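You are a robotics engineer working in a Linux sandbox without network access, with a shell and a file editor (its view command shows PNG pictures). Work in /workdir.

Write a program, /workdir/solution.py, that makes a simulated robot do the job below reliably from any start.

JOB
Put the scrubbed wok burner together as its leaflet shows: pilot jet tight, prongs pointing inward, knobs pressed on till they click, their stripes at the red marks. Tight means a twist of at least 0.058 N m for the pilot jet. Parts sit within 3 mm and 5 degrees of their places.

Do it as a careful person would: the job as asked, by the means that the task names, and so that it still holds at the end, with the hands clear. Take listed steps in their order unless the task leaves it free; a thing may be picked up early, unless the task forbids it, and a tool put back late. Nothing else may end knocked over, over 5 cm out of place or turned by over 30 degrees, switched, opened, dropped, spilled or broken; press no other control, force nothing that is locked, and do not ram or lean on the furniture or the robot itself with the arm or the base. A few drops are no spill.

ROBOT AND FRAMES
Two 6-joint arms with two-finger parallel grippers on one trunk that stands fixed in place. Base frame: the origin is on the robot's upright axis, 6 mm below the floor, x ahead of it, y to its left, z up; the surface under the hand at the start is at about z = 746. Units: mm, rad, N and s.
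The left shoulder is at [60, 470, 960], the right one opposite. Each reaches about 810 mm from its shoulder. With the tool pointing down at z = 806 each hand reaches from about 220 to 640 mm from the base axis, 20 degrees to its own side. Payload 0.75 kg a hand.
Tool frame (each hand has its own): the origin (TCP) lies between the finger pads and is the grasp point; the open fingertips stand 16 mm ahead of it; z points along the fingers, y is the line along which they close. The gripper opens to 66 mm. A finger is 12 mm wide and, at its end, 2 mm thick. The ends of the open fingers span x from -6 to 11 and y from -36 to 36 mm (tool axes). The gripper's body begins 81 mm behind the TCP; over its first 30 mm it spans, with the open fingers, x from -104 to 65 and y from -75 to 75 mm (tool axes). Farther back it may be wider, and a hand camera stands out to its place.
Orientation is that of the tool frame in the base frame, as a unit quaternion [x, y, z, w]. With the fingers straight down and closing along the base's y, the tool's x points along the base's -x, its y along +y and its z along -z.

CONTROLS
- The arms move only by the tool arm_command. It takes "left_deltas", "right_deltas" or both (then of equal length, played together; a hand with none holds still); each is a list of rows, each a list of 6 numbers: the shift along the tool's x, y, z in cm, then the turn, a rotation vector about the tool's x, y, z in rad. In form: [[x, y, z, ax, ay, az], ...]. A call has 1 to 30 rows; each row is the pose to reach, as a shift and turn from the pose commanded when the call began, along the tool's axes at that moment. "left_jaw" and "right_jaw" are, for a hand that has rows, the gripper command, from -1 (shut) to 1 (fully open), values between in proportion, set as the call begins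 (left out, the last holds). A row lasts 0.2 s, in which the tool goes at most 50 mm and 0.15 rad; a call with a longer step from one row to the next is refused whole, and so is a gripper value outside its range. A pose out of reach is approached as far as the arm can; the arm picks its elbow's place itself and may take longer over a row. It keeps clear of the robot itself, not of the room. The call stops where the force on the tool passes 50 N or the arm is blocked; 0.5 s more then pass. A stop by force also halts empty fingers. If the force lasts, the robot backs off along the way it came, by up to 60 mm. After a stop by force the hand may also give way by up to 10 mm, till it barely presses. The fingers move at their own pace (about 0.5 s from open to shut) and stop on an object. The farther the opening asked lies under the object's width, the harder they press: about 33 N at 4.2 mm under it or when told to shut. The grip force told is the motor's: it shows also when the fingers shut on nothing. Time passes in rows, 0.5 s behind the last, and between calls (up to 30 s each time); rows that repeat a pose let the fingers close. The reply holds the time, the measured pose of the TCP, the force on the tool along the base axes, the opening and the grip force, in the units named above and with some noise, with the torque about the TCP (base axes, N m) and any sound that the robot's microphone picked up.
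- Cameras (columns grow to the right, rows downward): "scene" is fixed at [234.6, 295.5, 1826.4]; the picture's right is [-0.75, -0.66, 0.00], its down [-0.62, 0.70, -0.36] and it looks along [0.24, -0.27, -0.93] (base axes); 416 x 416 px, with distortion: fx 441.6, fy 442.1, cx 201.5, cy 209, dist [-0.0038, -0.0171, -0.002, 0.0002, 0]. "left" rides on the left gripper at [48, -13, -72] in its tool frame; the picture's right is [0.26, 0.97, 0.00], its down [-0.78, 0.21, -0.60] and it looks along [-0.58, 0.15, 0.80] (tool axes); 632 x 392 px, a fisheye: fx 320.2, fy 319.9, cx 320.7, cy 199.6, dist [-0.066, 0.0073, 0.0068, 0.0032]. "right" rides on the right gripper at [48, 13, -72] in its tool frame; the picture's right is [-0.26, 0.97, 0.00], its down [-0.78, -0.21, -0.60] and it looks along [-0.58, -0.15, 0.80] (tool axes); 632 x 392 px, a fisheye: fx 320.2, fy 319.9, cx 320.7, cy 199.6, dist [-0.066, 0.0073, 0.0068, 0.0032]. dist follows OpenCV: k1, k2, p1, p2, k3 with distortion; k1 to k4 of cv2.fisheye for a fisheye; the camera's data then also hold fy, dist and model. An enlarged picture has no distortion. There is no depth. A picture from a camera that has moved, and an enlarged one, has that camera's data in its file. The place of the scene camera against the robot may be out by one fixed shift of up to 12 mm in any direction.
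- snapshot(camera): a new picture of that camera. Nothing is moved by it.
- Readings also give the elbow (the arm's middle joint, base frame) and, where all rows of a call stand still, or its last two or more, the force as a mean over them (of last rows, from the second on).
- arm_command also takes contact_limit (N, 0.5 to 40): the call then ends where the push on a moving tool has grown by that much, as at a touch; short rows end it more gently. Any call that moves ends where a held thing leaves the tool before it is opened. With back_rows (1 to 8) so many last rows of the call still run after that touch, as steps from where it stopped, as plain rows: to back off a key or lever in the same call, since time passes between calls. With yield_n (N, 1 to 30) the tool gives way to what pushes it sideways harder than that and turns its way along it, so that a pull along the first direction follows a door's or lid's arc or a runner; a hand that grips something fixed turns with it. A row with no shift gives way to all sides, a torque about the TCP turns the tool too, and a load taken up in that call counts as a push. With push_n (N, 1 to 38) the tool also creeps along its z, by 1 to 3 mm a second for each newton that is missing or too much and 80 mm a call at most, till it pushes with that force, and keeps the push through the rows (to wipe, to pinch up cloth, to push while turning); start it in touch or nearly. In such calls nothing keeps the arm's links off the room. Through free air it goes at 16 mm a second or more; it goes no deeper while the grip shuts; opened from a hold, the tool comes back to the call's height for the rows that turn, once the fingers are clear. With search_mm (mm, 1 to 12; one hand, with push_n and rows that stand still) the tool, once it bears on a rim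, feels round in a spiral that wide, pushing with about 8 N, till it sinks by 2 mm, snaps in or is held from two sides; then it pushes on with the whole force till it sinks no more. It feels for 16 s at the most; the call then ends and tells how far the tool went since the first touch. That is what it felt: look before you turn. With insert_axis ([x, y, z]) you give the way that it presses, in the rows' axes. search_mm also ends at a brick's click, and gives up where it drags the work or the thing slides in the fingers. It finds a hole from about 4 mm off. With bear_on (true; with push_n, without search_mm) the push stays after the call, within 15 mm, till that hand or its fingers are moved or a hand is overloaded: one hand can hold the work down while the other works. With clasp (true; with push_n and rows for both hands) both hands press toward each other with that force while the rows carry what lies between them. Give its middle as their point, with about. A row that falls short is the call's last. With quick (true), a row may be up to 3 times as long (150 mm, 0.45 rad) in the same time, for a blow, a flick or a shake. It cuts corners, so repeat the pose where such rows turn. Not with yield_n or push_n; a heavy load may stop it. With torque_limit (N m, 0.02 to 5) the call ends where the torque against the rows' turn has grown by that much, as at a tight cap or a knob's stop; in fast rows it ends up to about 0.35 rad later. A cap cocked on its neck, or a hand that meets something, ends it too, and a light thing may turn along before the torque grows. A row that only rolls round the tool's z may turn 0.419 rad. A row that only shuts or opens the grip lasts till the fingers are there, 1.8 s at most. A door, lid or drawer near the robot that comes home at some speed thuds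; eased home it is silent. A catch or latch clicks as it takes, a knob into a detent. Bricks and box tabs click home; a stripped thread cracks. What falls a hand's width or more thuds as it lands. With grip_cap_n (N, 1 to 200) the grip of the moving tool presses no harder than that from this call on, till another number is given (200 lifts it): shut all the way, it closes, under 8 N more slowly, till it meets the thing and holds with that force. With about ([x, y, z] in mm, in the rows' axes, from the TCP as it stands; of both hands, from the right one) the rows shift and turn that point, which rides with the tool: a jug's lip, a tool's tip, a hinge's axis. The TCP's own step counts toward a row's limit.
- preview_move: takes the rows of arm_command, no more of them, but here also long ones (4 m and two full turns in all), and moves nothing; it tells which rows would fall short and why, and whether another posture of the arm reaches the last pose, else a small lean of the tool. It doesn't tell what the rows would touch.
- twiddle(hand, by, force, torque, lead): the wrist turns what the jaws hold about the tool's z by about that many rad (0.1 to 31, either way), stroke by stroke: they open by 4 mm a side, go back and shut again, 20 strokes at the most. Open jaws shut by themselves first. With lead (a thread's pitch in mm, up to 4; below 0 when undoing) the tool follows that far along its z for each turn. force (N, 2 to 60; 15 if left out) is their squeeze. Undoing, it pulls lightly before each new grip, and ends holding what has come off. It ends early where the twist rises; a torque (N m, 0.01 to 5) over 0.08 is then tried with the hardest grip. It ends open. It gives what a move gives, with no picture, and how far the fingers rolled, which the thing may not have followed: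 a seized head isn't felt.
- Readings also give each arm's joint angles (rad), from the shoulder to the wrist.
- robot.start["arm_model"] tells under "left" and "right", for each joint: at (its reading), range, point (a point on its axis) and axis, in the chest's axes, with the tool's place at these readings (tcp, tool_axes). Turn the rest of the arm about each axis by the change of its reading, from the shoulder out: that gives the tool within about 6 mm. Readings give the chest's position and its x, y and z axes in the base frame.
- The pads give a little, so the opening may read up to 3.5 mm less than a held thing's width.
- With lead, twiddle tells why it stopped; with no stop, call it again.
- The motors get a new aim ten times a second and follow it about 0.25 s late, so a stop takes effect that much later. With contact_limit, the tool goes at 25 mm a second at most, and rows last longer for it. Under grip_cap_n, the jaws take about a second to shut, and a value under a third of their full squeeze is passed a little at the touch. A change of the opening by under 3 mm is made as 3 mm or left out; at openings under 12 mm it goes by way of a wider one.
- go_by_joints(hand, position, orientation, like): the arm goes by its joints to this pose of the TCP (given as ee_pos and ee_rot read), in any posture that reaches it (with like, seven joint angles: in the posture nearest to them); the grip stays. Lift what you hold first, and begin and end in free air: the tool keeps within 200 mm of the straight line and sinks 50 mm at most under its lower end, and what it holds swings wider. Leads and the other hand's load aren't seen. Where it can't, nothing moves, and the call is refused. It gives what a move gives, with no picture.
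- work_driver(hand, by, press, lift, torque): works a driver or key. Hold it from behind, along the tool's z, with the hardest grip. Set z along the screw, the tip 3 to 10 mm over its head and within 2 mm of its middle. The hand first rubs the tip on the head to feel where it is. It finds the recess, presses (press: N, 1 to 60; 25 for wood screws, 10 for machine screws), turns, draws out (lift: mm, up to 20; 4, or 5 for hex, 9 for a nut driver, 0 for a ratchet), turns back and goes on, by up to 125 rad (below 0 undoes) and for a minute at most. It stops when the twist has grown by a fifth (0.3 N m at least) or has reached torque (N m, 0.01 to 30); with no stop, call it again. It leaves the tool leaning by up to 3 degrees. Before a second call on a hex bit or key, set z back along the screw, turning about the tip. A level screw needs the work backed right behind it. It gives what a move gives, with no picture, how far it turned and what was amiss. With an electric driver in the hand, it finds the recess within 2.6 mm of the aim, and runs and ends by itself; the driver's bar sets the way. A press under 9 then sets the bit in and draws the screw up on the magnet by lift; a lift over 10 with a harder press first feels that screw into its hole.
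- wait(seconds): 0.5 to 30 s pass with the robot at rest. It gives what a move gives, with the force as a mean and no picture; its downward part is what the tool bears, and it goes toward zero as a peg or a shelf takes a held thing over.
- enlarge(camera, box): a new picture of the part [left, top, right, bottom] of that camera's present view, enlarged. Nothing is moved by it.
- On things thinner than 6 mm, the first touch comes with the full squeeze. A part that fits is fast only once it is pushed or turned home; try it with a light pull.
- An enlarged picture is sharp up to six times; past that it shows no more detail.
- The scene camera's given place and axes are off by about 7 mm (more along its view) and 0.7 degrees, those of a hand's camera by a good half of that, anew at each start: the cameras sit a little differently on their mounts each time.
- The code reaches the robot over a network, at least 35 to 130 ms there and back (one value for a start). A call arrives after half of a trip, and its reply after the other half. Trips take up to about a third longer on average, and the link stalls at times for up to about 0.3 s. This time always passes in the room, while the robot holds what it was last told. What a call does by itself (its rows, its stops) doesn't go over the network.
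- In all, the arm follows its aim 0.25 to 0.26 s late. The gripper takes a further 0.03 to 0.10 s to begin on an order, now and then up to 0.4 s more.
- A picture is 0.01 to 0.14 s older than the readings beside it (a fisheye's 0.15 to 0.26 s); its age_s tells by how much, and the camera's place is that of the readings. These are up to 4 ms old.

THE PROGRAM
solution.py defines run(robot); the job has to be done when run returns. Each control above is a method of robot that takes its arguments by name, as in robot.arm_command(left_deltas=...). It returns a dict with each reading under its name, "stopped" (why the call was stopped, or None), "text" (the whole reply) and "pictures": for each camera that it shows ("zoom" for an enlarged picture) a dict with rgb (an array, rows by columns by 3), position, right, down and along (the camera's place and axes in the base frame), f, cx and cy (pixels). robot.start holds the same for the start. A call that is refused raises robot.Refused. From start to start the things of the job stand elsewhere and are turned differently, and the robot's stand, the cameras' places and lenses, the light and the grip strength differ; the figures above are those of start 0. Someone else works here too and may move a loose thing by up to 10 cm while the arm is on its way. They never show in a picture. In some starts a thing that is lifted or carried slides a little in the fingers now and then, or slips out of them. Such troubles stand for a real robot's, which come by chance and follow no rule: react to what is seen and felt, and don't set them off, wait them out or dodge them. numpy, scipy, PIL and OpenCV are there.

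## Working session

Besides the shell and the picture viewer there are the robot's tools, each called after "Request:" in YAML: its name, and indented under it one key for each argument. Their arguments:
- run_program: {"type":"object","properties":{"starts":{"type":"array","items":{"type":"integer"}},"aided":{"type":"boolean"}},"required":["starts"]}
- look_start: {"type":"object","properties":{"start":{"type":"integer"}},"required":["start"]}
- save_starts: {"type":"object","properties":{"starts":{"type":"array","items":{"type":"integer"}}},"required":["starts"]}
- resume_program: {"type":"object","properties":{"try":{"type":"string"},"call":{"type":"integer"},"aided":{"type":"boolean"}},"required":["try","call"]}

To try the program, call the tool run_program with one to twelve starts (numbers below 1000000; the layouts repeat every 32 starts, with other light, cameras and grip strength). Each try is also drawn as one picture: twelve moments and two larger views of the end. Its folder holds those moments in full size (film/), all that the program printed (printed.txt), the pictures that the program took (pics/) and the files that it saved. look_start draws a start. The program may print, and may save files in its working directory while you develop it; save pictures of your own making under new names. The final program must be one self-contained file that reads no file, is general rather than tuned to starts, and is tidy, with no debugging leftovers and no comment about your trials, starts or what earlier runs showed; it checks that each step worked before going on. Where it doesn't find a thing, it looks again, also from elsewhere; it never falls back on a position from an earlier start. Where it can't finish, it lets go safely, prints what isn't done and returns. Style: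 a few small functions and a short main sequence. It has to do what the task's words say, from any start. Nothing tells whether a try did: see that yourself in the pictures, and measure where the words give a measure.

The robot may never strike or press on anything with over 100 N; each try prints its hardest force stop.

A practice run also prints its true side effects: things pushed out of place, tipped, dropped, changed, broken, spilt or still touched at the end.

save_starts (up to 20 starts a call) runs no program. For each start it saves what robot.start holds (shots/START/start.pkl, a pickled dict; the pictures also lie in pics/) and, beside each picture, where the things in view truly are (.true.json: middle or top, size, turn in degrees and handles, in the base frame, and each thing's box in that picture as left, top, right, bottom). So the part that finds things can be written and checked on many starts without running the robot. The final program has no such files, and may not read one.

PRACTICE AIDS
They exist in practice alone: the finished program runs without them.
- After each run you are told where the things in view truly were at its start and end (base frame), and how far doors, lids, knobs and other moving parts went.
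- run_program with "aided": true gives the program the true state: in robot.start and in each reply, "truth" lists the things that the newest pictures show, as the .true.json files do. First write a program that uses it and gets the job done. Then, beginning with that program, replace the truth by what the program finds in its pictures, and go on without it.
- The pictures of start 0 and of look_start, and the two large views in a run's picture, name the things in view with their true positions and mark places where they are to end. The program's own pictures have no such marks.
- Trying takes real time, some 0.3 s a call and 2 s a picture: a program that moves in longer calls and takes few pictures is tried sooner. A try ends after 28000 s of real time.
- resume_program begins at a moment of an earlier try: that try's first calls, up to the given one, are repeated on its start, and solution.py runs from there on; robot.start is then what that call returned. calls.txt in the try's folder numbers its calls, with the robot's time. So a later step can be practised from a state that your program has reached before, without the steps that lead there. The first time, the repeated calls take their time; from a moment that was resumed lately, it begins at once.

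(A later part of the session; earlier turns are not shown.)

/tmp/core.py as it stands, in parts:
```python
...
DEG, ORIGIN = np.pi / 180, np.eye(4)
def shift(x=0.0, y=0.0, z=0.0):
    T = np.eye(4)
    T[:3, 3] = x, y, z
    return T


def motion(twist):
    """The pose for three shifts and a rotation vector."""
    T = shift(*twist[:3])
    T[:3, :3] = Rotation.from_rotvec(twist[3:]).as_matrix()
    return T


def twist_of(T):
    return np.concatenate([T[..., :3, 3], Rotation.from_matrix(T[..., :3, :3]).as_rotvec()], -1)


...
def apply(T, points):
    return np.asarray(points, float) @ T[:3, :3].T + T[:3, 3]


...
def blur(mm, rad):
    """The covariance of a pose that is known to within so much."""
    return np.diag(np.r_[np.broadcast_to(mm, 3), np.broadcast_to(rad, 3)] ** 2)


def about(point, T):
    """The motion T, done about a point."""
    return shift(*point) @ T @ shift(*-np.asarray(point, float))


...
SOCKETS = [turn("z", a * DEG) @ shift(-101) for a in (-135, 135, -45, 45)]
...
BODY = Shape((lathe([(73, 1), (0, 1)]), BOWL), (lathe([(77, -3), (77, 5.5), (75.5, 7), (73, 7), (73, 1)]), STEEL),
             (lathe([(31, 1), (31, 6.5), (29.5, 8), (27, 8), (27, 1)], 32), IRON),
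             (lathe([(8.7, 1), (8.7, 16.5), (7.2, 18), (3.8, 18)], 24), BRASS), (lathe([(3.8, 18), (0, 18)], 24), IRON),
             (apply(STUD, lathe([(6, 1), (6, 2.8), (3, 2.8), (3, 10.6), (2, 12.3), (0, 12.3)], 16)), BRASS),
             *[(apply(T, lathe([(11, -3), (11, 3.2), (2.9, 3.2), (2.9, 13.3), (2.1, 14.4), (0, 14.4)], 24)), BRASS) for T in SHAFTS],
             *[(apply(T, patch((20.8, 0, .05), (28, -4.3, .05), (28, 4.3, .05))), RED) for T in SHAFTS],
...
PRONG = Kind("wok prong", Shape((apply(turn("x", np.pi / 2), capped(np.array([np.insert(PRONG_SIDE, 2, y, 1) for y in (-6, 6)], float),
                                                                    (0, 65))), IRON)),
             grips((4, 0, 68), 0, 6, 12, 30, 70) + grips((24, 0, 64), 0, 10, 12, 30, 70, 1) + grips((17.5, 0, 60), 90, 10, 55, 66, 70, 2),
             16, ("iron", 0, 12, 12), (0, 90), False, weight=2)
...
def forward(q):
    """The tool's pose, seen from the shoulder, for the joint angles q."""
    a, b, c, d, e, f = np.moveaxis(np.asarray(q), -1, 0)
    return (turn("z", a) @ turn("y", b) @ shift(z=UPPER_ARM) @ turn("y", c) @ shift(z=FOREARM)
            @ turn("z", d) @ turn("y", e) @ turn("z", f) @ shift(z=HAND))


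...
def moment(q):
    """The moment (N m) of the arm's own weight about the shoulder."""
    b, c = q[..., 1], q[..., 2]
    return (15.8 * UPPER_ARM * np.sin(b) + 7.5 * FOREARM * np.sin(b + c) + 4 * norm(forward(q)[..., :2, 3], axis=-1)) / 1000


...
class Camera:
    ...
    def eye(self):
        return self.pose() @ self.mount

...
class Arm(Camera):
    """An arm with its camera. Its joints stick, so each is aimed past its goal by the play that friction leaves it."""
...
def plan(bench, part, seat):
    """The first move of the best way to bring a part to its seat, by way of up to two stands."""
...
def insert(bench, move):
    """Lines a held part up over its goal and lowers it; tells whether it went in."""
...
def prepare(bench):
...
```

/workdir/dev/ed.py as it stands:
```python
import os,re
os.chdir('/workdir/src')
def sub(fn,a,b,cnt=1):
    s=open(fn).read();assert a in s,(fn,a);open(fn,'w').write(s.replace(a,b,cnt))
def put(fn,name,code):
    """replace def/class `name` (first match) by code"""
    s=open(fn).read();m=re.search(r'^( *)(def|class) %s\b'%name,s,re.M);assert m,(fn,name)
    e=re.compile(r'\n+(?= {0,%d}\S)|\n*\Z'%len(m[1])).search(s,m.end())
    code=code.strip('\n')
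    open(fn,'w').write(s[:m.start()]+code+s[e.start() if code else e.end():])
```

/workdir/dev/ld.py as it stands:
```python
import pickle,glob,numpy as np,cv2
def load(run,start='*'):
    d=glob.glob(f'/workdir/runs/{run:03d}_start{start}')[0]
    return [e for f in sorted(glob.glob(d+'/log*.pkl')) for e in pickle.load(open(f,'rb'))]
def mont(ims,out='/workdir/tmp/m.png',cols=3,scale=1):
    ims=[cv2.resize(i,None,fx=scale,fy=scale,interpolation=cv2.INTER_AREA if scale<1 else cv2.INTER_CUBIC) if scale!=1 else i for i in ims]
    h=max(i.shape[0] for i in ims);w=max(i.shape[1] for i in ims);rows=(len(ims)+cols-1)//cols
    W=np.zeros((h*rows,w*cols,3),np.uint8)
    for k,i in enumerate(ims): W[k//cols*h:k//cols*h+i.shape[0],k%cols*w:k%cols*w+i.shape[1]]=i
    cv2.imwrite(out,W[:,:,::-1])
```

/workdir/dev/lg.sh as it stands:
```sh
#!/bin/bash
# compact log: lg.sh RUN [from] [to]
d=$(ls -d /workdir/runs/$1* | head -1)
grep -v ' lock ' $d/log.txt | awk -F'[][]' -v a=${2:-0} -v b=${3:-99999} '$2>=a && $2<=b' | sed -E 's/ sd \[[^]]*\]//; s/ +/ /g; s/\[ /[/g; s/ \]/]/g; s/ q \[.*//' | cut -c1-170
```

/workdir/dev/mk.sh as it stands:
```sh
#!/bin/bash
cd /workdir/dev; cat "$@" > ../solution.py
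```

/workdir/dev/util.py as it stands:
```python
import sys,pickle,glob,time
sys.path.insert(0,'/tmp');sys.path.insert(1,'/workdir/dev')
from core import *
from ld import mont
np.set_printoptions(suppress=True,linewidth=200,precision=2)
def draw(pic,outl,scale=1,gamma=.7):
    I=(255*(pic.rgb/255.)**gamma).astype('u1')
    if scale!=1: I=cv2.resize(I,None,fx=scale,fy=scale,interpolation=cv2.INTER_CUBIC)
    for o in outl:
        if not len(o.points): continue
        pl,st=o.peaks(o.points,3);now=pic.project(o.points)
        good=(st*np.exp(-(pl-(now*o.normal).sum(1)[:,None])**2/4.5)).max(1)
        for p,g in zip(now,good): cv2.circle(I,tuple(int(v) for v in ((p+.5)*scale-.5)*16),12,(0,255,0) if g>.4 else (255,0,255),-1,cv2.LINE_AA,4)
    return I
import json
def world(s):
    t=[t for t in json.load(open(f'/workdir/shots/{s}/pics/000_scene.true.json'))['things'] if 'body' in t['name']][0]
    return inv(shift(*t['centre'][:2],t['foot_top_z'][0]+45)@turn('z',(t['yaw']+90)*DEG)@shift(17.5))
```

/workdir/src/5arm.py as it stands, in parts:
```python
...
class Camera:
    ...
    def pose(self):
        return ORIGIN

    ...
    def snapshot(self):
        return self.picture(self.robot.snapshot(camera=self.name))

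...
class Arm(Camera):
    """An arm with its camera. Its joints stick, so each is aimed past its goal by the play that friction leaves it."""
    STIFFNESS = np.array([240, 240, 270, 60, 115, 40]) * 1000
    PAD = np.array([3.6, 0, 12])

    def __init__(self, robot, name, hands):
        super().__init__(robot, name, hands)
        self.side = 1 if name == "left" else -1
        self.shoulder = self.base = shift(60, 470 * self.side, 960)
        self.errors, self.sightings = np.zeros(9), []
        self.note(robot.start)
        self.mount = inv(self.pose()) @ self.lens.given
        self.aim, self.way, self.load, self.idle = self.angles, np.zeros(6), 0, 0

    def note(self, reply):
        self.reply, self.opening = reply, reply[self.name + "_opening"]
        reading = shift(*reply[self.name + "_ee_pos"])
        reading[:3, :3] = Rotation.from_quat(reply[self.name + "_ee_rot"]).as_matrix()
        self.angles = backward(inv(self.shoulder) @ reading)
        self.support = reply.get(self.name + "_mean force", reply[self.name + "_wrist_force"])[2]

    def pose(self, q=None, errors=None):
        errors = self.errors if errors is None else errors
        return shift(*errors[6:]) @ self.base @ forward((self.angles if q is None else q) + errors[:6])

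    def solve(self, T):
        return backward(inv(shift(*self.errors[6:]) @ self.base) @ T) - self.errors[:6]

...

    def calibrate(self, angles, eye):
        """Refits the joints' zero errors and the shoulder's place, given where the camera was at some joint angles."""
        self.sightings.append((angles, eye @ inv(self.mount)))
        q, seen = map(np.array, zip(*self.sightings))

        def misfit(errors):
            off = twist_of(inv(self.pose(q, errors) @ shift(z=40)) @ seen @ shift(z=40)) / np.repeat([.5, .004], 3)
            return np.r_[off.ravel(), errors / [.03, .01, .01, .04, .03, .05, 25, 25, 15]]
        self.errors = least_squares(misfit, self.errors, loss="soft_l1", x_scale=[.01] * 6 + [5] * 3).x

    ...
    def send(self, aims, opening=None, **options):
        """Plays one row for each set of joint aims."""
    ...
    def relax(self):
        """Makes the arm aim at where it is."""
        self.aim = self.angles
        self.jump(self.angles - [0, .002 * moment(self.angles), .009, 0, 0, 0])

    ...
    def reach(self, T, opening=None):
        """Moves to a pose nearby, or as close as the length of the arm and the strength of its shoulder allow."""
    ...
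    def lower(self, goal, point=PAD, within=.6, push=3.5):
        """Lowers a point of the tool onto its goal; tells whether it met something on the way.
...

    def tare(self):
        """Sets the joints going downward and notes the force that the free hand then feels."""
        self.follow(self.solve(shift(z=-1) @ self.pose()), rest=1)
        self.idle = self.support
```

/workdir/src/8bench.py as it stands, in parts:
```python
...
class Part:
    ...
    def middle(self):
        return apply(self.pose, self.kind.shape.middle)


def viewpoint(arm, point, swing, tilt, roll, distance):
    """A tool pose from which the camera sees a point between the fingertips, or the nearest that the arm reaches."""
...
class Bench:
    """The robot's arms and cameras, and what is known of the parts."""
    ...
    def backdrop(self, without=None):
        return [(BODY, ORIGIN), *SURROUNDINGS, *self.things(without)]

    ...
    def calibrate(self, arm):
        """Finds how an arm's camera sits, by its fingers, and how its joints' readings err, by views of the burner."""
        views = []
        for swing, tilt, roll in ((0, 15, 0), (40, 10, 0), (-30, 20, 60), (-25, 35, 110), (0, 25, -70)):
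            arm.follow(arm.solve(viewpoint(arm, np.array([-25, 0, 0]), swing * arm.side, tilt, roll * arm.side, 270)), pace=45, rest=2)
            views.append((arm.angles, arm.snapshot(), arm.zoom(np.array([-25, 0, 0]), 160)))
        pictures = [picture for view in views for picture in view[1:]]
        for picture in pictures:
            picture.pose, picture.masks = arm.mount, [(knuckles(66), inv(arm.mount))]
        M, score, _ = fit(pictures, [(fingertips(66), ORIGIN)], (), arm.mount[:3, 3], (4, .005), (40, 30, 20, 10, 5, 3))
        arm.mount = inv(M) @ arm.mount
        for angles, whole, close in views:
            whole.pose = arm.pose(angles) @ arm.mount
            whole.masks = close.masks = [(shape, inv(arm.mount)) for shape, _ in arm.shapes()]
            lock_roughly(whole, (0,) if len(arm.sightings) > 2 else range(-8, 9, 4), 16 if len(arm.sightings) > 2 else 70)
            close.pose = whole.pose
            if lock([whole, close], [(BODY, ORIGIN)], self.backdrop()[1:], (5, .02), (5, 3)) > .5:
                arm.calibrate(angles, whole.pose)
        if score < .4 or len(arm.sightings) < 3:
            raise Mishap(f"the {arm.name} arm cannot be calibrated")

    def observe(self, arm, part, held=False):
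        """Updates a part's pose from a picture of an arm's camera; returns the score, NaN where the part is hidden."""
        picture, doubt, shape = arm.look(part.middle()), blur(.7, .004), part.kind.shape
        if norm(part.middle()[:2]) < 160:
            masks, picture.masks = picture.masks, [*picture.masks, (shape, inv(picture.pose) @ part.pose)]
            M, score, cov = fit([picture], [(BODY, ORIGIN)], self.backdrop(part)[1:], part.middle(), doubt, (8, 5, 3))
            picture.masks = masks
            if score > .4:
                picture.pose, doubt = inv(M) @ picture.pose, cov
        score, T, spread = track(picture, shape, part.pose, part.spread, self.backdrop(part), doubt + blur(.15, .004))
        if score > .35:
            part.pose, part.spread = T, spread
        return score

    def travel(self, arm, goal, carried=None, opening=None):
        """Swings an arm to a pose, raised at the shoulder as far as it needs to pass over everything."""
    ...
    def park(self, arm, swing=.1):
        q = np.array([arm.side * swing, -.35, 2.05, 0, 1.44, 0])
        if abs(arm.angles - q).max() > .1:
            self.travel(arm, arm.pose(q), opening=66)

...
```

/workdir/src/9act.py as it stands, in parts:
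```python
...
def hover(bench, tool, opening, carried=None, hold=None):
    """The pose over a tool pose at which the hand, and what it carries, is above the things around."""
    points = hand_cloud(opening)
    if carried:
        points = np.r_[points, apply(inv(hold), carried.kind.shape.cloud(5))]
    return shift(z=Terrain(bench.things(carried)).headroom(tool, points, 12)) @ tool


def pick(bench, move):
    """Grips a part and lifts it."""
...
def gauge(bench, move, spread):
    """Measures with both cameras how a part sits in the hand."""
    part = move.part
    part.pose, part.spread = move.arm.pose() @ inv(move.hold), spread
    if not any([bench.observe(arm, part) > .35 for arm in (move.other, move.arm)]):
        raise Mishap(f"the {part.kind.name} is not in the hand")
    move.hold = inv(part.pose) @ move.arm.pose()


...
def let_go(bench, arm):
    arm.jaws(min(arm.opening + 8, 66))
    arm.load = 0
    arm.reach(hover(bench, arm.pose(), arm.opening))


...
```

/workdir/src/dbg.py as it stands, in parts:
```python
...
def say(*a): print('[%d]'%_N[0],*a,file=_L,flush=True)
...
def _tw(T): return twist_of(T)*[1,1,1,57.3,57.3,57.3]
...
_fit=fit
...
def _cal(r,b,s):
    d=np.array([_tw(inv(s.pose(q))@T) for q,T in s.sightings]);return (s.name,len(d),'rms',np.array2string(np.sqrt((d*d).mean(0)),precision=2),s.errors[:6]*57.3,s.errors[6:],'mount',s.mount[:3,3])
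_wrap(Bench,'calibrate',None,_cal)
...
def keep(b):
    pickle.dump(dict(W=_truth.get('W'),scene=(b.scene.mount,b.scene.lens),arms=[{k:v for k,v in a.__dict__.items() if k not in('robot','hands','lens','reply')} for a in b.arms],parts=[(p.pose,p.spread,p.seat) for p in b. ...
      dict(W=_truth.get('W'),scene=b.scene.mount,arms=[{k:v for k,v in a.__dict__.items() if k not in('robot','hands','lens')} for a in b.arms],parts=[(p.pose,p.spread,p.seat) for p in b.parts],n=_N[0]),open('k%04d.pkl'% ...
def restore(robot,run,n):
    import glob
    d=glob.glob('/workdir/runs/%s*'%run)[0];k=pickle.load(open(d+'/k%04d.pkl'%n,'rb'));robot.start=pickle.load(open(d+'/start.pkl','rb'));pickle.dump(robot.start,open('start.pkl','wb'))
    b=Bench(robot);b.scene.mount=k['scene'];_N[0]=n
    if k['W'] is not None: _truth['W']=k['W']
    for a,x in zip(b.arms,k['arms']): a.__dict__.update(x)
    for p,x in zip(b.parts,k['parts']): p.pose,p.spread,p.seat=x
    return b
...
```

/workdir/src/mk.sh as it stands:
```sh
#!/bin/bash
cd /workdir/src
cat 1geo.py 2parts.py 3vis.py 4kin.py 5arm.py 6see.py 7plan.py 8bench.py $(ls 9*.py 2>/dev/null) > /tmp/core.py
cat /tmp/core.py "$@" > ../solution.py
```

View /tmp/m.png

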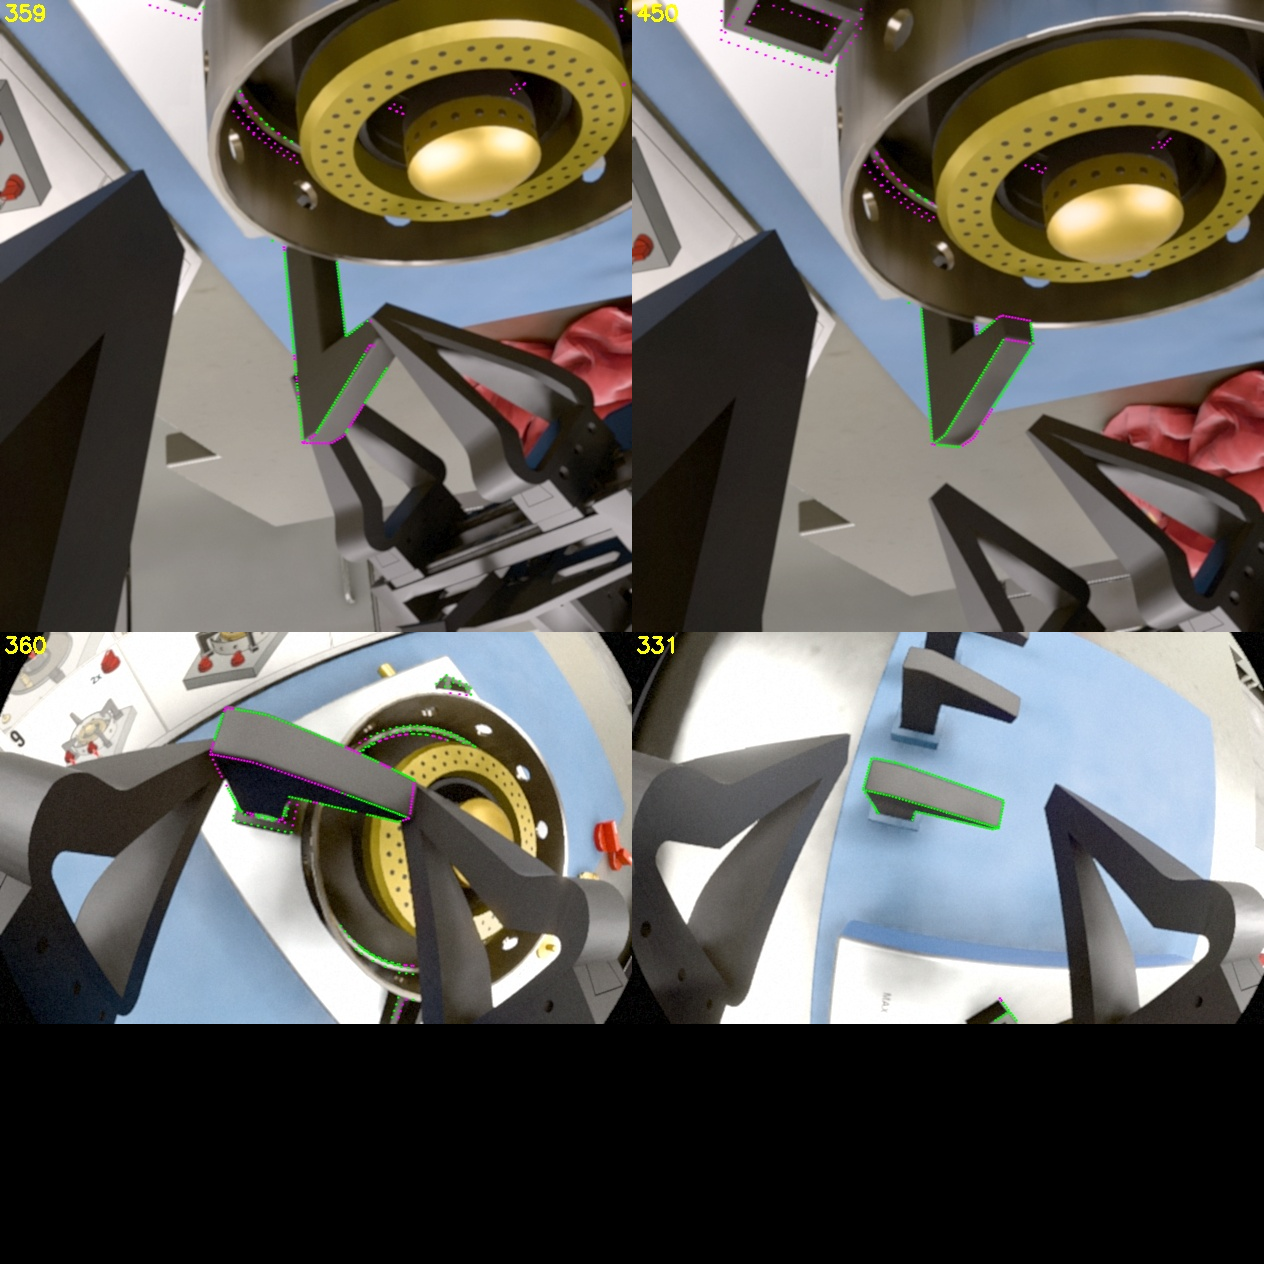

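```bash
cd /workdir/dev && cat > /tmp/e.py <<'E'
import sys;sys.path.insert(0,'/workdir/dev')
from ed import *
sub('5arm.py',"""        self.errors, self.sightings = np.zeros(9), []
        self.note(robot.start)
        self.mount = inv(self.pose()) @ self.lens.given
""","""        self.errors, self.sightings = np.zeros(15), []
        self.note(robot.start)
        self.mount = self.bracket = inv(self.pose()) @ self.lens.given
""")
sub('5arm.py',"shift(*errors[6:])","shift(*errors[6:9])")
sub('5arm.py',"shift(*self.errors[6:])","shift(*self.errors[6:9])")
put('5arm.py','calibrate','''
    def calibrate(self, angles, eye, pivot, spread):
        """Refits the errors of the joints' zeros, the shoulder's place and the camera's mount, given where the camera was seen."""
        self.sightings.append((angles, shift(*-pivot), inv(eye) @ shift(*pivot), inv(np.linalg.cholesky(spread + blur(.4, .002)))))
        q, before, after, weights = map(np.array, zip(*self.sightings))

        def mount(errors):
            return about(self.PAD, motion(errors[9:])) @ self.bracket

        def misfit(errors):
            off = weights @ twist_of(before @ self.pose(q, errors) @ mount(errors) @ after)[..., None]
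            return np.r_[off.ravel(), errors / self.ERRORS]
        self.errors = least_squares(misfit, self.errors, loss="soft_l1", x_scale=self.ERRORS).x
        self.mount = mount(self.errors)
''')
sub('5arm.py',"    PAD = np","    ERRORS = np.array([.03, .015, .015, .04, .03, .05, 25, 25, 15, .6, .6, 1, .007, .007, .005])\n    PAD = np")
sub('8bench.py',"arm.mount = inv(M) @ arm.mount","arm.mount = arm.bracket = inv(M) @ arm.mount")
sub('8bench.py',"arm.calibrate(angles, whole.pose)","arm.calibrate(angles, whole.pose, np.array([-25, 0, 0]), blur(.2, .002))")
sub('dbg.py',"d=np.array([_tw(inv(s.pose(q))@T) for q,T in s.sightings])","d=np.array([_tw(A@s.pose(q)@s.mount@B) for q,A,B,_ in s.sightings])")
sub('dbg.py',"s.errors[6:],'mount'","s.errors[6:12],s.errors[12:]*57.3,'mount'")
E
python3 /tmp/e.py; cat > ../src/x5.py <<'E'
def main(robot):
    b=Bench(robot);prepare(b);keep(b);V=[]
    for a in b.arms:
        for p,sw,ti,ro,d in (((-64,0,0),0,30,0,170),((-131,50,0),10,20,0,170),((-131,-50,0),-10,35,30,170),((70,70,30),0,45,0,170),((70,-70,30),0,45,0,170),((0,0,20),30,40,-40,190),((0,0,20),-30,40,60,190),((0,0,20),0,25,150,220),((-60,0,0),0,10,0,330)):
            p=np.array(p,float);b.travel(a,viewpoint(a,p,sw*a.side,ti,ro*a.side,d))
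            pic=a.snapshot();M,sc,cov=_fit([pic],[(BODY,ORIGIN)],b.backdrop()[1:],p,blur(4,.02),(12,8,5,3,3))
            say(a.name,'%.2f'%sc,_tw(about(-p,M)),np.sqrt(np.diag(cov))*[1,1,1,57,57,57]);V.append((a.name,a.angles,inv(M)@pic.pose,p,cov))
        b.park(a)
    pickle.dump((V,[(a.name,a.base,a.bracket,a.errors,a.sightings) for a in b.arms]),open('V.pkl','wb'))
E
cd ../src; ./mk.sh dbg.py x5.py
```

```text
(no output)
```

Request:
run_program:
  starts: [1,5]
  aided: true

```text
start 1: the program ran to its end; ended at 329 s after 138 calls; force stops 0; side effects: none; picture: runs/022_start1/film.png
truly, at the start (base frame, mm): inner burner middle [506.0, -155.0, 777.0], turned -92.0 degrees; flame crown middle [651.0, -164.0, 769.0], turned 26.0 degrees; burner ring middle [656.0, -299.0, 774.0], turned 84.0 degrees; flame ring middle [512.0, -280.0, 765.0], turned -92.0 degrees; wind guard middle [586.0, 264.0, 780.0], turned 170.0 degrees; wok prong middle [448.0, 347.0, 798.0], turned -92.0 degrees; wok prong middle [446.0, 295.0, 798.0], turned -92.0 degrees; wok prong middle [445.0, 243.0, 798.0], turned -92.0 degrees; wok prong middle [443.0, 191.0, 798.0], turned -92.0 degrees; pilot jet middle [396.0, -173.0, 765.0], turned 48.0 degrees; gas knob middle [405.0, -238.0, 772.0], turned -106.0 degrees; gas knob middle [342.0, -279.0, 760.0], turned 120.0 degrees; wok burner body middle [548.0, 9.0, 789.0], turned -92.0 degrees; burner board middle [555.0, 9.0, 758.0], turned -92.0 degrees
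truly, at the end (base frame, mm): inner burner middle [506.0, -155.0, 777.0], turned -92.0 degrees; flame crown middle [651.0, -164.0, 769.0], turned 26.0 degrees; burner ring middle [656.0, -299.0, 774.0], turned 84.0 degrees; flame ring middle [512.0, -280.0, 765.0], turned -92.0 degrees; wind guard middle [586.0, 264.0, 780.0], turned 170.0 degrees; wok prong middle [448.0, 347.0, 798.0], turned -92.0 degrees; wok prong middle [446.0, 295.0, 798.0], turned -92.0 degrees; wok prong middle [445.0, 243.0, 798.0], turned -92.0 degrees; wok prong middle [443.0, 191.0, 798.0], turned -92.0 degrees; pilot jet middle [396.0, -173.0, 765.0], turned 48.0 degrees; gas knob middle [405.0, -238.0, 772.0], turned -106.0 degrees; gas knob middle [342.0, -279.0, 760.0], turned 120.0 degrees; staff t-shirt middle [520.0, 542.0, 789.0], its own corners (two of the hem, then the upper outer ends) [[425.0, 536.0, 750.0], [531.0, 561.0, 747.0], [436.0, 416.0, 757.0], [452.0, 604.0, 746.0]], the middle of its top edge [630.0, 507.0, 750.0], 12% lying open
real 260 s {'go_by_joints': 2, 'arm_command': 189, 'enlarge': 20, 'snapshot': 21}

start 5: the program ran to its end; ended at 338 s after 137 calls; force stops 0; side effects: none; picture: runs/022_start5/film.png
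truly, at the start (base frame, mm): inner burner middle [461.0, -169.0, 765.0], turned 94.0 degrees; flame crown middle [620.0, -133.0, 757.0], turned 2.0 degrees; burner ring middle [692.0, -296.0, 762.0], turned 34.0 degrees; flame ring middle [506.0, -262.0, 753.0], turned -88.0 degrees; wind guard middle [566.0, 290.0, 768.0], turned -45.0 degrees; wok prong middle [407.0, 360.0, 786.0], turned -88.0 degrees; wok prong middle [408.0, 308.0, 786.0], turned -88.0 degrees; wok prong middle [410.0, 257.0, 786.0], turned -88.0 degrees; wok prong middle [411.0, 205.0, 786.0], turned -88.0 degrees; pilot jet middle [313.0, -37.0, 741.0], turned 169.0 degrees; gas knob middle [316.0, -232.0, 748.0], turned 66.0 degrees; gas knob middle [380.0, -271.0, 760.0], turned -71.0 degrees; wok burner body middle [526.0, 29.0, 777.0], turned -88.0 degrees; burner board middle [533.0, 29.0, 746.0], turned -88.0 degrees
truly, at the end (base frame, mm): inner burner middle [461.0, -169.0, 765.0], turned 94.0 degrees; flame crown middle [620.0, -133.0, 757.0], turned 2.0 degrees; burner ring middle [692.0, -296.0, 762.0], turned 34.0 degrees; flame ring middle [506.0, -262.0, 753.0], turned -88.0 degrees; wind guard middle [566.0, 290.0, 768.0], turned -45.0 degrees; wok prong middle [407.0, 360.0, 786.0], turned -88.0 degrees; wok prong middle [408.0, 308.0, 786.0], turned -88.0 degrees; wok prong middle [410.0, 257.0, 786.0], turned -88.0 degrees; wok prong middle [411.0, 205.0, 786.0], turned -88.0 degrees; pilot jet middle [313.0, -37.0, 741.0], turned 169.0 degrees; gas knob middle [316.0, -232.0, 748.0], turned 66.0 degrees; gas knob middle [380.0, -271.0, 760.0], turned -71.0 degrees; staff t-shirt middle [468.0, 560.0, 777.0], its own corners (two of the hem, then the upper outer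 ends) [[374.0, 548.0, 738.0], [478.0, 579.0, 735.0], [391.0, 428.0, 745.0], [397.0, 618.0, 734.0]], the middle of its top edge [580.0, 530.0, 738.0], 12% lying open; folded staff t-shirt middle [294.0, 813.0, 763.0], turned -87.0 degrees; folded staff t-shirt middle [289.0, 807.0, 743.0], turned -90.0 degrees
real 271 s {'go_by_joints': 2, 'arm_command': 194, 'enlarge': 21, 'snapshot': 23}
```

```bash
cd /workdir; for s in 1 5; do grep -vE 'search|lock' runs/022_start$s/log.txt | sed -E 's/ +/ /g'; done
cat > /tmp/c1.py <<'E'
import sys;sys.path.insert(0,'/workdir/dev')
from util import *
def grav(q):
    # joint torques of a hand mass at z=-110 + arm
    P=lambda q:(forward(q)@shift(-20,0,-110))[...,2,3]
    t=np.stack([-(P(q+1e-5*e)-P(q))/1e-5/1000*8 for e in np.eye(6)],-1)
    t[...,1]=moment(q)-8;t[...,2]+=1.2*np.sin(q[...,1]+q[...,2])-4
    return t
for s in (1,5):
  V,A=pickle.load(open(f'/workdir/runs/022_start{s}/V.pkl','rb'))
  for name,base,br,e0,S in A:
    S=S+[(q,shift(*-p),inv(E)@shift(*p),inv(np.linalg.cholesky(c+blur(.3,.002)))) for n,q,E,p,c in V if n==name]
    q,B,Af,W=map(np.array,zip(*S))
    for gs in (1e-6,.01):
        sig=np.r_[Arm.ERRORS,[gs]*6]
        def off(e): return twist_of(B@shift(*e[6:9])@base@forward(q+e[:6]+e[15:]*grav(q))@about(Arm.PAD,motion(e[9:15]))@br@Af)
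        r=least_squares(lambda e:np.r_[(W@off(e)[...,None]).ravel(),e/sig],np.r_[e0,np.zeros(6)],x_scale=sig)
        print(s,name,'cost %.0f'%r.cost,np.sqrt((off(r.x)**2).mean(0))*[1,1,1,57,57,57],r.x[:6]*57,r.x[9:12],r.x[12:15]*57,r.x[15:]*1000)
E
python3 /tmp/c1.py
```

```text
[43] calibrate n=19 left 5 rms [0.12 0.05 0.25 0.06 0.14 0.04] [-0.3 -0.4 0.4 3. -1.9 4.7] [-21.2 -21.5 -6.4 0.4 0.3 0.2] [-0. -0.1 0. ] mount [ 44.2 -10.8 -72.7]
[65] calibrate n=19 right 5 rms [0.14 0.12 0.13 0.12 0.1 0.04] [ 0.5 -0.2 0.3 -0.6 0.2 3. ] [ -7.7 -16. -3.5 0.1 0. 0.5] [ 0.5 -0.6 0. ] mount [ 45.2 7.8 -66.1]
[68] KEPT
[72] left 0.79 [-0.5 0.1 -0.5 -0. -0.1 0.1] [0.2 0.1 0.2 0.1 0.1 0.1]
[75] left 0.81 [-0.7 -0.2 -0.4 0. 0. 0. ] [0.4 0.2 0.4 0.1 0.1 0.1]
[78] left 0.82 [-0.3 0.3 -0.2 -0.1 0.1 0. ] [0.2 0.2 0.2 0.1 0.1 0.1]
[81] left 0.74 [-0.3 0.4 -0.9 0.5 0.2 -0.1] [0.4 0.3 0.2 0.1 0.2 0.3]
[84] left 0.83 [ 0.4 0.6 -0.2 0.1 -0. 0.3] [0.2 0.1 0.2 0.1 0.1 0.1]
[88] left 0.77 [-0.8 -0.6 -0. -0.1 0.3 0.1] [0.1 0.1 0.1 0.1 0.1 0.1]
[92] left 0.81 [ 0.2 -0.1 -0.5 0.2 -0.2 0.1] [0.1 0.3 0.2 0.1 0.1 0.2]
[95] left 0.80 [ 0.3 0.2 -0.6 0.1 0. 0. ] [0.1 0.1 0.3 0.2 0.2 0.1]
[99] left 0.74 [-0.2 -0.9 -1.1 0.1 0.4 0. ] [0.5 0.3 0.7 0.3 0.2 0.1]
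[106] right 0.79 [ 0. -0.8 -0.1 0.1 -0.1 -0.1] [0.2 0.1 0.2 0.1 0.1 0.1]
[109] right 0.76 [-0.7 -0.9 -0.2 0.2 -0. 0.1] [0.2 0.2 0.3 0.1 0.1 0.1]
[113] right 0.77 [ 0.7 -1.3 -0.3 -0.2 -0.2 -0.1] [0.2 0.4 0.3 0.1 0.1 0.1]
[117] right 0.79 [-0.1 -0.5 -0. 0. 0. 0.1] [0.2 0.1 0.2 0.1 0.1 0.1]
[120] right 0.80 [-0.2 -0.5 0.9 -0.1 -0.2 0.2] [0.4 0.4 0.2 0.1 0.1 0.3]
[124] right 0.75 [-0.8 -0.5 -0.7 -0.1 0.1 0.2] [0.1 0.1 0.1 0.1 0.1 0.1]
[128] right 0.76 [ 0.4 -0.6 -0.7 -0.1 0. -0.1] [0.1 0.3 0.2 0.1 0.1 0.1]
[131] right 0.75 [-0.2 0.5 -0.3 -0.3 0.3 0.2] [0.1 0.1 0.3 0.2 0.2 0.1]
[135] right 0.75 [ 1. 0.8 -0.7 -0.4 0.2 0.1] [0.4 0.3 0.7 0.2 0.2 0.1]
[41] calibrate n=19 left 5 rms [0.16 0.19 0.44 0.17 0.09 0.11] [ 0. -0.3 -0.2 -2. -2.4 -4.6] [ -0. -10. 12.5 -0.2 -0.6 0.4] [-0.1 -0.4 -0. ] mount [ 43.6 -13.7 -71.1]
[63] calibrate n=19 right 5 rms [0.17 0.15 0.24 0.13 0.19 0.09] [-1. -0.2 -0.1 2. -2. 2.2] [ -4.9 -15.5 11. 0.4 -0. 1. ] [ 0.3 -0.7 0. ] mount [ 53.6 13.7 -74.9]
[67] KEPT
[71] left 0.80 [ 0.5 0.2 -0.7 0. -0. 0.2] [0.2 0.1 0.2 0.1 0.1 0.1]
[74] left 0.80 [ 0.5 0.2 -0.4 0.1 -0.1 0.2] [0.4 0.2 0.4 0.1 0.1 0.1]
[77] left 0.78 [-0.1 1.1 -1.1 0.2 0.1 0. ] [0.2 0.2 0.2 0.1 0.1 0.1]
[80] left 0.80 [ 1.4 -0.9 0.9 0.2 0.1 -0.2] [0.4 0.3 0.2 0.1 0.1 0.2]
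[83] left 0.82 [-0.3 -0.5 -0.5 -0.1 0.2 -0. ] [0.2 0.1 0.2 0.1 0.1 0.1]
[87] left 0.78 [ 0.5 0.1 -0. -0.2 -0.1 0.2] [0.2 0.1 0.2 0.1 0.1 0.1]
[91] left 0.82 [ 0.4 0.1 0.6 0.2 -0. -0. ] [0.1 0.3 0.2 0.1 0.1 0.2]
[94] left 0.80 [ 0.2 0.4 -0.3 0.2 -0.4 -0. ] [0.1 0.1 0.3 0.2 0.2 0.1]
[98] left 0.74 [-0.2 -0.6 -1.1 0.5 0.3 0.1] [0.5 0.3 0.7 0.3 0.2 0.1]
[105] right 0.83 [ 0.3 -0. -0.1 0.2 -0. -0.2] [0.2 0.1 0.1 0.1 0.1 0.1]
[108] right 0.80 [0.1 0.3 1.1 0.4 0.1 0. ] [0.3 0.1 0.3 0.1 0.1 0.1]
[112] right 0.80 [-0.4 0.1 -0.1 0. 0. 0.1] [0.3 0.4 0.2 0.1 0.1 0.1]
[116] right 0.82 [ 0.1 -0.3 -0.5 -0. -0.1 -0.1] [0.2 0.1 0.1 0.1 0.1 0.1]
[119] right 0.83 [-0.3 -0.3 -0.1 -0.3 -0.3 0.1] [0.4 0.3 0.2 0.1 0.1 0.2]
[123] right 0.80 [-0.2 0.6 -0.3 0.1 0.3 -0. ] [0.1 0.1 0.1 0.1 0.1 0.1]
[127] right 0.80 [ 0.5 0.2 -0.6 0.1 0. 0.1] [0.1 0.3 0.2 0.1 0.1 0.2]
[130] right 0.79 [ 0.7 0.3 -0.3 -0. 0.3 0.1] [0.1 0.1 0.3 0.2 0.2 0.1]
[134] right 0.80 [ 1.2 0.9 -0.1 0.2 0.2 -0.1] [0.5 0.3 0.6 0.2 0.2 0.1]
1 left cost 29 [0.31 0.28 0.36 0.14 0.15 0.1 ] [-0.51 -0.17  0.12  2.96 -1.83  4.44] [0.21 0.3  0.71] [-0.03 -0.08  0.04] [ 0.  0.  0. -0. -0. -0.]
1 left cost 28 [0.27 0.29 0.35 0.14 0.15 0.09] [-0.5  -0.3   0.21  2.97 -1.76  4.45] [0.28 0.28 0.27] [-0.02 -0.05  0.04] [ 0.    0.22  0.65 -2.19 -2.93 -3.33]
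1 right cost 26 [0.26 0.26 0.35 0.17 0.12 0.1 ] [ 0.48 -0.42  0.08 -0.63  0.58  3.02] [0.27 0.28 0.06] [ 0.47 -0.51  0.03] [-0.  0.  0. -0.  0. -0.]
1 right cost 23 [0.23 0.25 0.31 0.16 0.11 0.09] [ 0.48 -0.62  0.18 -0.63  0.59  3.02] [ 0.24  0.33 -0.2 ] [ 0.45 -0.46  0.03] [ 0.    0.58 -0.46 -2.45  0.9  -5.44]
5 left cost 54 [0.33 0.37 0.55 0.22 0.19 0.12] [ 0.14 -0.3  -0.17 -1.89 -2.48 -4.49] [-0.17 -0.17  0.13] [-0.15 -0.41 -0.04] [ 0.  0.  0. -0.  0. -0.]
5 left cost 52 [0.29 0.37 0.53 0.21 0.19 0.12] [ 0.16 -0.54 -0.04 -1.91 -2.43 -4.46] [-0.13 -0.2  -0.06] [-0.14 -0.38 -0.04] [ 0.    0.62 -0.74  0.15  0.22 -8.32]
5 right cost 39 [0.36 0.24 0.36 0.17 0.2  0.09] [-0.88 -0.24 -0.04  1.96 -2.05  2.25] [0.27 0.02 2.03] [ 0.25 -0.65  0.02] [ 0. -0.  0. -0. -0. -0.]
5 right cost 33 [0.34 0.26 0.34 0.15 0.18 0.09] [-0.9  -0.07 -0.23  1.94 -1.95  2.23] [ 0.39 -0.02  1.16] [ 0.23 -0.56  0.02] [ 0.   -0.27  0.95 -7.66 -6.18 -1.37]
```

```bash
cd /workdir/dev
cat > /tmp/e.py <<'E'
import sys;sys.path.insert(0,'/workdir/dev')
from ed import *
sub('8bench.py',"part.middle(), doubt, (8, 5, 3))","part.middle(), 2 * doubt, (10, 5, 3))")
sub('9act.py',"for arm in (move.other, move.arm)]","for arm in (move.arm,)]")
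sub('5arm.py',"    def tare(self):",'''    def seek(self, push, width=4):
        """Feels round, pressing down, until what the hand holds sinks in."""
        self.send([self.aim] * 3, push_n=push, search_mm=width, insert_axis=(-self.pose()[2, :3]).tolist())

    def tare(self):''')
E
python3 /tmp/e.py; cat > ../src/x6.py <<'E'
def main(robot):
    b=restore(robot,'022_start1',68)
    for seat in (SOCKETS[0],SOCKETS[2]):
        move=min((plan(b,p,seat) for p in b.parts if p.kind is PRONG and p.seat is None),key=lambda m:m.cost)
        arm,part,kind=move.arm,move.part,PRONG
        pick(b,move)
        b.travel(arm,hover(b,move.goal@move.hold,arm.opening,part,move.hold),part)
        for off in ((0,0),(2,0),(-2,0),(0,2),(0,-2),(0,0)):
            def over(h): return shift(*off,h)@move.goal@move.hold,inv(move.hold)[:3,3]
            say('OFF',off)
            try:
                arm.reach(over(34)[0]);gauge(b,move,blur(2,.08));arm.tare()
                arm.lower(*over(18),within=1.5)
                p0=apply(arm.pose(),over(0)[1]);t=arm.reply['time']
                arm.seek(8)
                say('SEEK',p0-seat[:3,3],apply(arm.pose(),over(0)[1])-seat[:3,3],'dt %.1f'%(arm.reply['time']-t),arm.support,arm.opening)
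                arm.relax()
                say('RELAX',apply(arm.pose(),over(0)[1])-seat[:3,3],arm.support)
                gauge(b,move,blur(2,.08))
            except Mishap: pass
        let_go(b,arm);part.pose=part.seat=seat
E
cd ../src; ./mk.sh dbg.py x6.py
```

```text
(no output)
```

Request:
resume_program:
  try: "022_start1"
  call: 68
  aided: true

```text
start 1: the program ran to its end; ended at 550 s after 166 calls; force stops 0; side effects: none; picture: runs/023_start1/film.png
truly, at the start (base frame, mm): inner burner middle [506.0, -155.0, 777.0], turned -92.0 degrees; flame crown middle [651.0, -164.0, 769.0], turned 26.0 degrees; burner ring middle [656.0, -299.0, 774.0], turned 84.0 degrees; flame ring middle [512.0, -280.0, 765.0], turned -92.0 degrees; wind guard middle [586.0, 264.0, 780.0], turned 170.0 degrees; wok prong middle [448.0, 347.0, 798.0], turned -92.0 degrees; wok prong middle [446.0, 295.0, 798.0], turned -92.0 degrees; wok prong middle [445.0, 243.0, 798.0], turned -92.0 degrees; wok prong middle [443.0, 191.0, 798.0], turned -92.0 degrees; pilot jet middle [396.0, -173.0, 765.0], turned 48.0 degrees; gas knob middle [405.0, -238.0, 772.0], turned -106.0 degrees; gas knob middle [342.0, -279.0, 760.0], turned 120.0 degrees; wok burner body middle [548.0, 9.0, 789.0], turned -92.0 degrees; burner board middle [555.0, 9.0, 758.0], turned -92.0 degrees
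truly, at the end (base frame, mm): inner burner middle [505.0, -155.0, 777.0], turned -92.0 degrees; flame crown middle [651.0, -164.0, 769.0], turned 26.0 degrees; burner ring middle [656.0, -299.0, 774.0], turned 84.0 degrees; flame ring middle [512.0, -280.0, 765.0], turned -92.0 degrees; wind guard middle [586.0, 264.0, 780.0], turned 170.0 degrees; wok prong middle [448.0, 347.0, 798.0], turned -92.0 degrees; wok prong middle [446.0, 295.0, 798.0], turned -92.0 degrees; wok prong middle [507.0, 71.0, 843.0], turned -135.0 degrees; wok prong middle [625.0, 67.0, 843.0], turned 134.0 degrees; pilot jet middle [394.0, -171.0, 764.0], turned 137.0 degrees; gas knob middle [405.0, -238.0, 772.0], turned -106.0 degrees; gas knob middle [342.0, -279.0, 760.0], turned 120.0 degrees; wok burner body middle [547.0, 10.0, 789.0], turned -91.0 degrees; burner board middle [555.0, 9.0, 758.0], turned -92.0 degrees; wok burner leaflet middle [829.0, 1.0, 878.0], turned -92.0 degrees
real 883 s {'arm_command': 717, 'snapshot': 22, 'go_by_joints': 25}
```

```bash
cd /workdir; dev/lg.sh 023 | head -70; grep -m2 '!!' runs/023*/log.txt
```

```text
[68] pick wok prong left slant 40 up w 55 op 66.0 cost 4.1 last [71.4 71.4 0.] time 97.0 real 105
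[73] track wok prong 0.88 moved [0.1 0.6 -1.4 -0.2 -0.3 -0.1] at [-145.7 178.9 -46.5] t0.4 truth[-0.4 -0.8 1.4] t0
[81] lower n=6 False F 2.1/-0.1 [-0.4 -0. -0.4] [0.1 0.3 0.1]
[82] jaws n=1 0 54.6 32.9
[84] track wok prong 0.83 moved [-0.5 0.2 -2. -1.6 -0.9 -0.2] at [-146.1 178.8 -19.] t1.8 truth[-0.5 -1.6 3.7] t1
[88] OFF (0, 0)
[90] track wok prong 0.78 moved [-0.1 0.3 -0.7 -0.2 -0.2 -0.1] at [71.3 71.7 31.9] t0.2 truth[-1.3 0.2 4.1] t1
[95] lower n=4 False F -0.2/-1.9 [-0.2 -0.1 -0.7] [-0.1 -0.2 -0.1]
[96] !! None ['the left tool went since the first touch: [1.1, -0.9, -2.9]']
[96] SEEK [-0.2 -0.1 17.3] [2.7 -4.3 -6.3] dt 18.7 6.4 54.6
[97] RELAX [2.9 -4.3 -6.3] 6.0
[98] track wok prong 0.80 moved [-1. 0.9 2.3 3.2 2.9 0.9] at [71. 70.5 -3.9] t2.6 truth[-1.2 1.1 4.] t2
[98] OFF (2, 0)
[100] track wok prong 0.78 moved [0.3 -0.5 0.4 -1.3 -0.9 -0.2] at [69.8 72.9 20.4] t0.8 truth[-0.4 0.7 3.4] t0
[104] lower n=3 False F -1.5/-1.1 [0.7 0.2 0.3] [-0.6 -0.7 -0.4]
[105] !! stopped in row 3 (left hand): it sank and bears again, or is held from two sides; the commanded pose is now the measured one ['the left tool went since the first
[106] MISHAP stopped in row 3 (left hand): it sank and bears again, or is held from two sides; the commanded pose is now the measured one
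[106] OFF (-2, 0)
[108] track wok prong 0.78 moved [0.3 -1.1 -0. -3.4 -1.5 -0.1] at [67. 70.1 19.6] t2.8 truth[-0.8 0.7 3.9] t3
[113] lower n=4 False F -0.2/-1.1 [-0.4 0.3 -0.3] [-1.6 -1.3 -0.6]
[114] !! None ['the left tool went since the first touch: [0.0, -0.6, -2.9]']
[114] SEEK [-2.4 0.3 17.7] [0.8 -2.9 -6.1] dt 18.8 6.43 54.6
[115] RELAX [1.1 -3.6 -6.2] -0.6
[116] track wok prong 0.77 moved [-0. 0.5 2.3 3. 1.7 0.8] at [71.1 70.7 -3.8] t1.8 truth[-0.9 0.7 4.3] t3
[116] OFF (0, 2)
[118] track wok prong 0.76 moved [1.2 -2.3 0. -6. -4.6 -0.3] at [72.2 69.9 20.2] t6.0 truth[-0.8 1.4 3.7] t6
[120] lower n=1 False F -1.9/-1.4 [-0.6 0.4 -1.5] [-3.7 -3.3 -0.9]
[121] !! None ['the left tool went since the first touch: [-1.5, -0.5, -4.2]']
[121] SEEK [-0.6 2.4 16.5] [-0.7 -1.2 -4.7] dt 18.9 6.36 54.6
[122] RELAX [-0.7 -1.5 -4.8] -1.4
[123] track wok prong 0.78 moved [0.5 -0.7 1.3 1.1 1.1 0.1] at [70.5 70. -3.6] t5.3 truth[-1.5 1.9 4.1] t7
[123] OFF (0, -2)
[125] track wok prong 0.77 moved [0.4 0.1 0. -1. -2. -0.2] at [71.4 72.5 24.2] t1.5 truth[-1.7 2. 4.] t2
[130] lower n=4 False F -0.8/-1.8 [-0.2 1.5 -0.4] [-0.6 -1.4 0.1]
[131] !! None ['the left tool went since the first touch: [-1.6, 1.4, -2.0]']
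[131] SEEK [-0.2 -0.5 17.6] [-0.5 -0.9 -6.1] dt 18.8 6.34 54.6
[132] RELAX [-0.4 -1.1 -6.] -1.2
[133] track wok prong 0.79 moved [-0.2 -0.4 1.8 0.6 1.2 0.2] at [69.9 70.4 -4.4] t1.5 truth[-2. 2. 4.6] t3
[133] OFF (0, 0)
[135] track wok prong 0.76 moved [0.2 -0.5 0.2 -3.2 -3. 0.] at [70.5 71.5 21.8] t3.2 truth[-1.2 1.8 4.2] t4
[141] lower n=5 False F -2.1/-1.0 [0.1 0.6 0.3] [-1.9 -2.5 0.1]
[142] !! None ['the left tool went since the first touch: [1.3, -1.5, -1.9]']
[142] SEEK [0.1 0.6 18.3] [2.6 -4.3 -5.6] dt 18.7 6.46 54.6
[143] RELAX [2.6 -4.5 -5.7] 4.4
[144] track wok prong 0.80 moved [-0.6 0.8 1.9 4.5 4.2 -0.2] at [70.6 70.8 -3.9] t1.7 truth[-1.8 2.4 4.2] t3
[145] jaws n=1 62.6 62.6 0.0
[146] pick wok prong left slant 10 down w 12 op 62.6 cost 0.7 last [-71.4 71.4 -0.] time 357.0 real 476
[150] track wok prong 0.80 moved [-1.2 -0.1 -0.8 0.2 0.1 0.6] at [-147.3 230.4 -45.8] t0.2 truth[1.1 -0.2 0.8] t0
[157] lower n=5 False F 0.7/2.2 [-0.5 0.3 0.3] [0.3 0.1 -0.1]
[158] jaws n=1 0 11.5 33.0
[160] track wok prong 0.73 moved [2.3 0.1 -1.3 -0.8 -4.1 0.4] at [-146.5 230.2 -21.8] t3.0 truth[-0.4 -0.7 3.] t3
[163] OFF (0, 0)
[165] track wok prong 0.67 moved [2.3 -0.6 -1.4 0.6 -0. -0.1] at [-67.8 69.2 34.3] t0.4 truth[-2.7 1. 3.6] t1
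[170] lower n=4 False F -1.7/-2.1 [-0.2 0.7 -1.2] [0.5 0.6 0.]
[171] !! None ['the left tool went since the first touch: [-0.6, -0.3, -1.7]']
[171] SEEK [-0.2 0.7 16.8] [2.7 -2.2 -5.1] dt 18.8 6.04 11.5
[172] RELAX [2.6 -2.3 -5.1] 1.5
[173] track wok prong 0.52 moved [1.6 -0.8 1.3 0.5 -0.4 -0.7] at [-66.8 68.8 -3.9] t2.0 truth[-4.6 1.9 3.4] t1
[173] OFF (2, 0)
[175] track wok prong 0.65 moved [-1.4 0.8 0.3 0.8 0.7 0.7] at [-73.1 74.2 28.8] t1.7 truth[-2.9 1.4 3.7] t2
[185] lower n=9 False F -2.1/-0.8 [-0.1 0.7 -2.6] [0.8 0.7 0.4]
[186] !! None ['the left tool went since the first touch: [-0.2, 0.0, 0.0]']
[186] SEEK [1.9 0.7 15.4] [2.3 -1.9 -3.3] dt 18.6 6.74 11.5
[187] RELAX [2.3 -1.9 -3.2] 6.0
[188] track wok prong 0.52 moved [1. -0.4 0.1 -0.3 -0.7 -0.4] at [-67.6 69. -3.4] t0.6 truth[-3.9 1.8 3.2] t1
[188] OFF (-2, 0)
[190] track wok prong 0.61 moved [0. -0.2 1.1 -1.9 -1.8 0.4] at [-74.1 72.1 24.3] t1.6 truth[-3.3 0.7 3.2] t1
[196] lower n=5 False F -1.7/-3.0 [0.1 1.2 -1.4] [-0.9 -1.2 -0.1]
[197] !! None ['the left tool went since the first touch: [-0.3, -0.2, -0.3]']
[197] SEEK [-1.9 1.2 16.6] [1.8 -2.3 -3.1] dt 18.5 6.54 11.5
[96] !! None ['the left tool went since the first touch: [1.1, -0.9, -2.9]']
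[105] !! stopped in row 3 (left hand): it sank and bears again, or is held from two sides; the commanded pose is now the measured one ['the left tool went since the first touch: [-1.8, -2.1, -14.8]', 'stopped in row 3 (left hand): it sank and bears again, or is held from two sides; the commanded pose is now the measured one']
```

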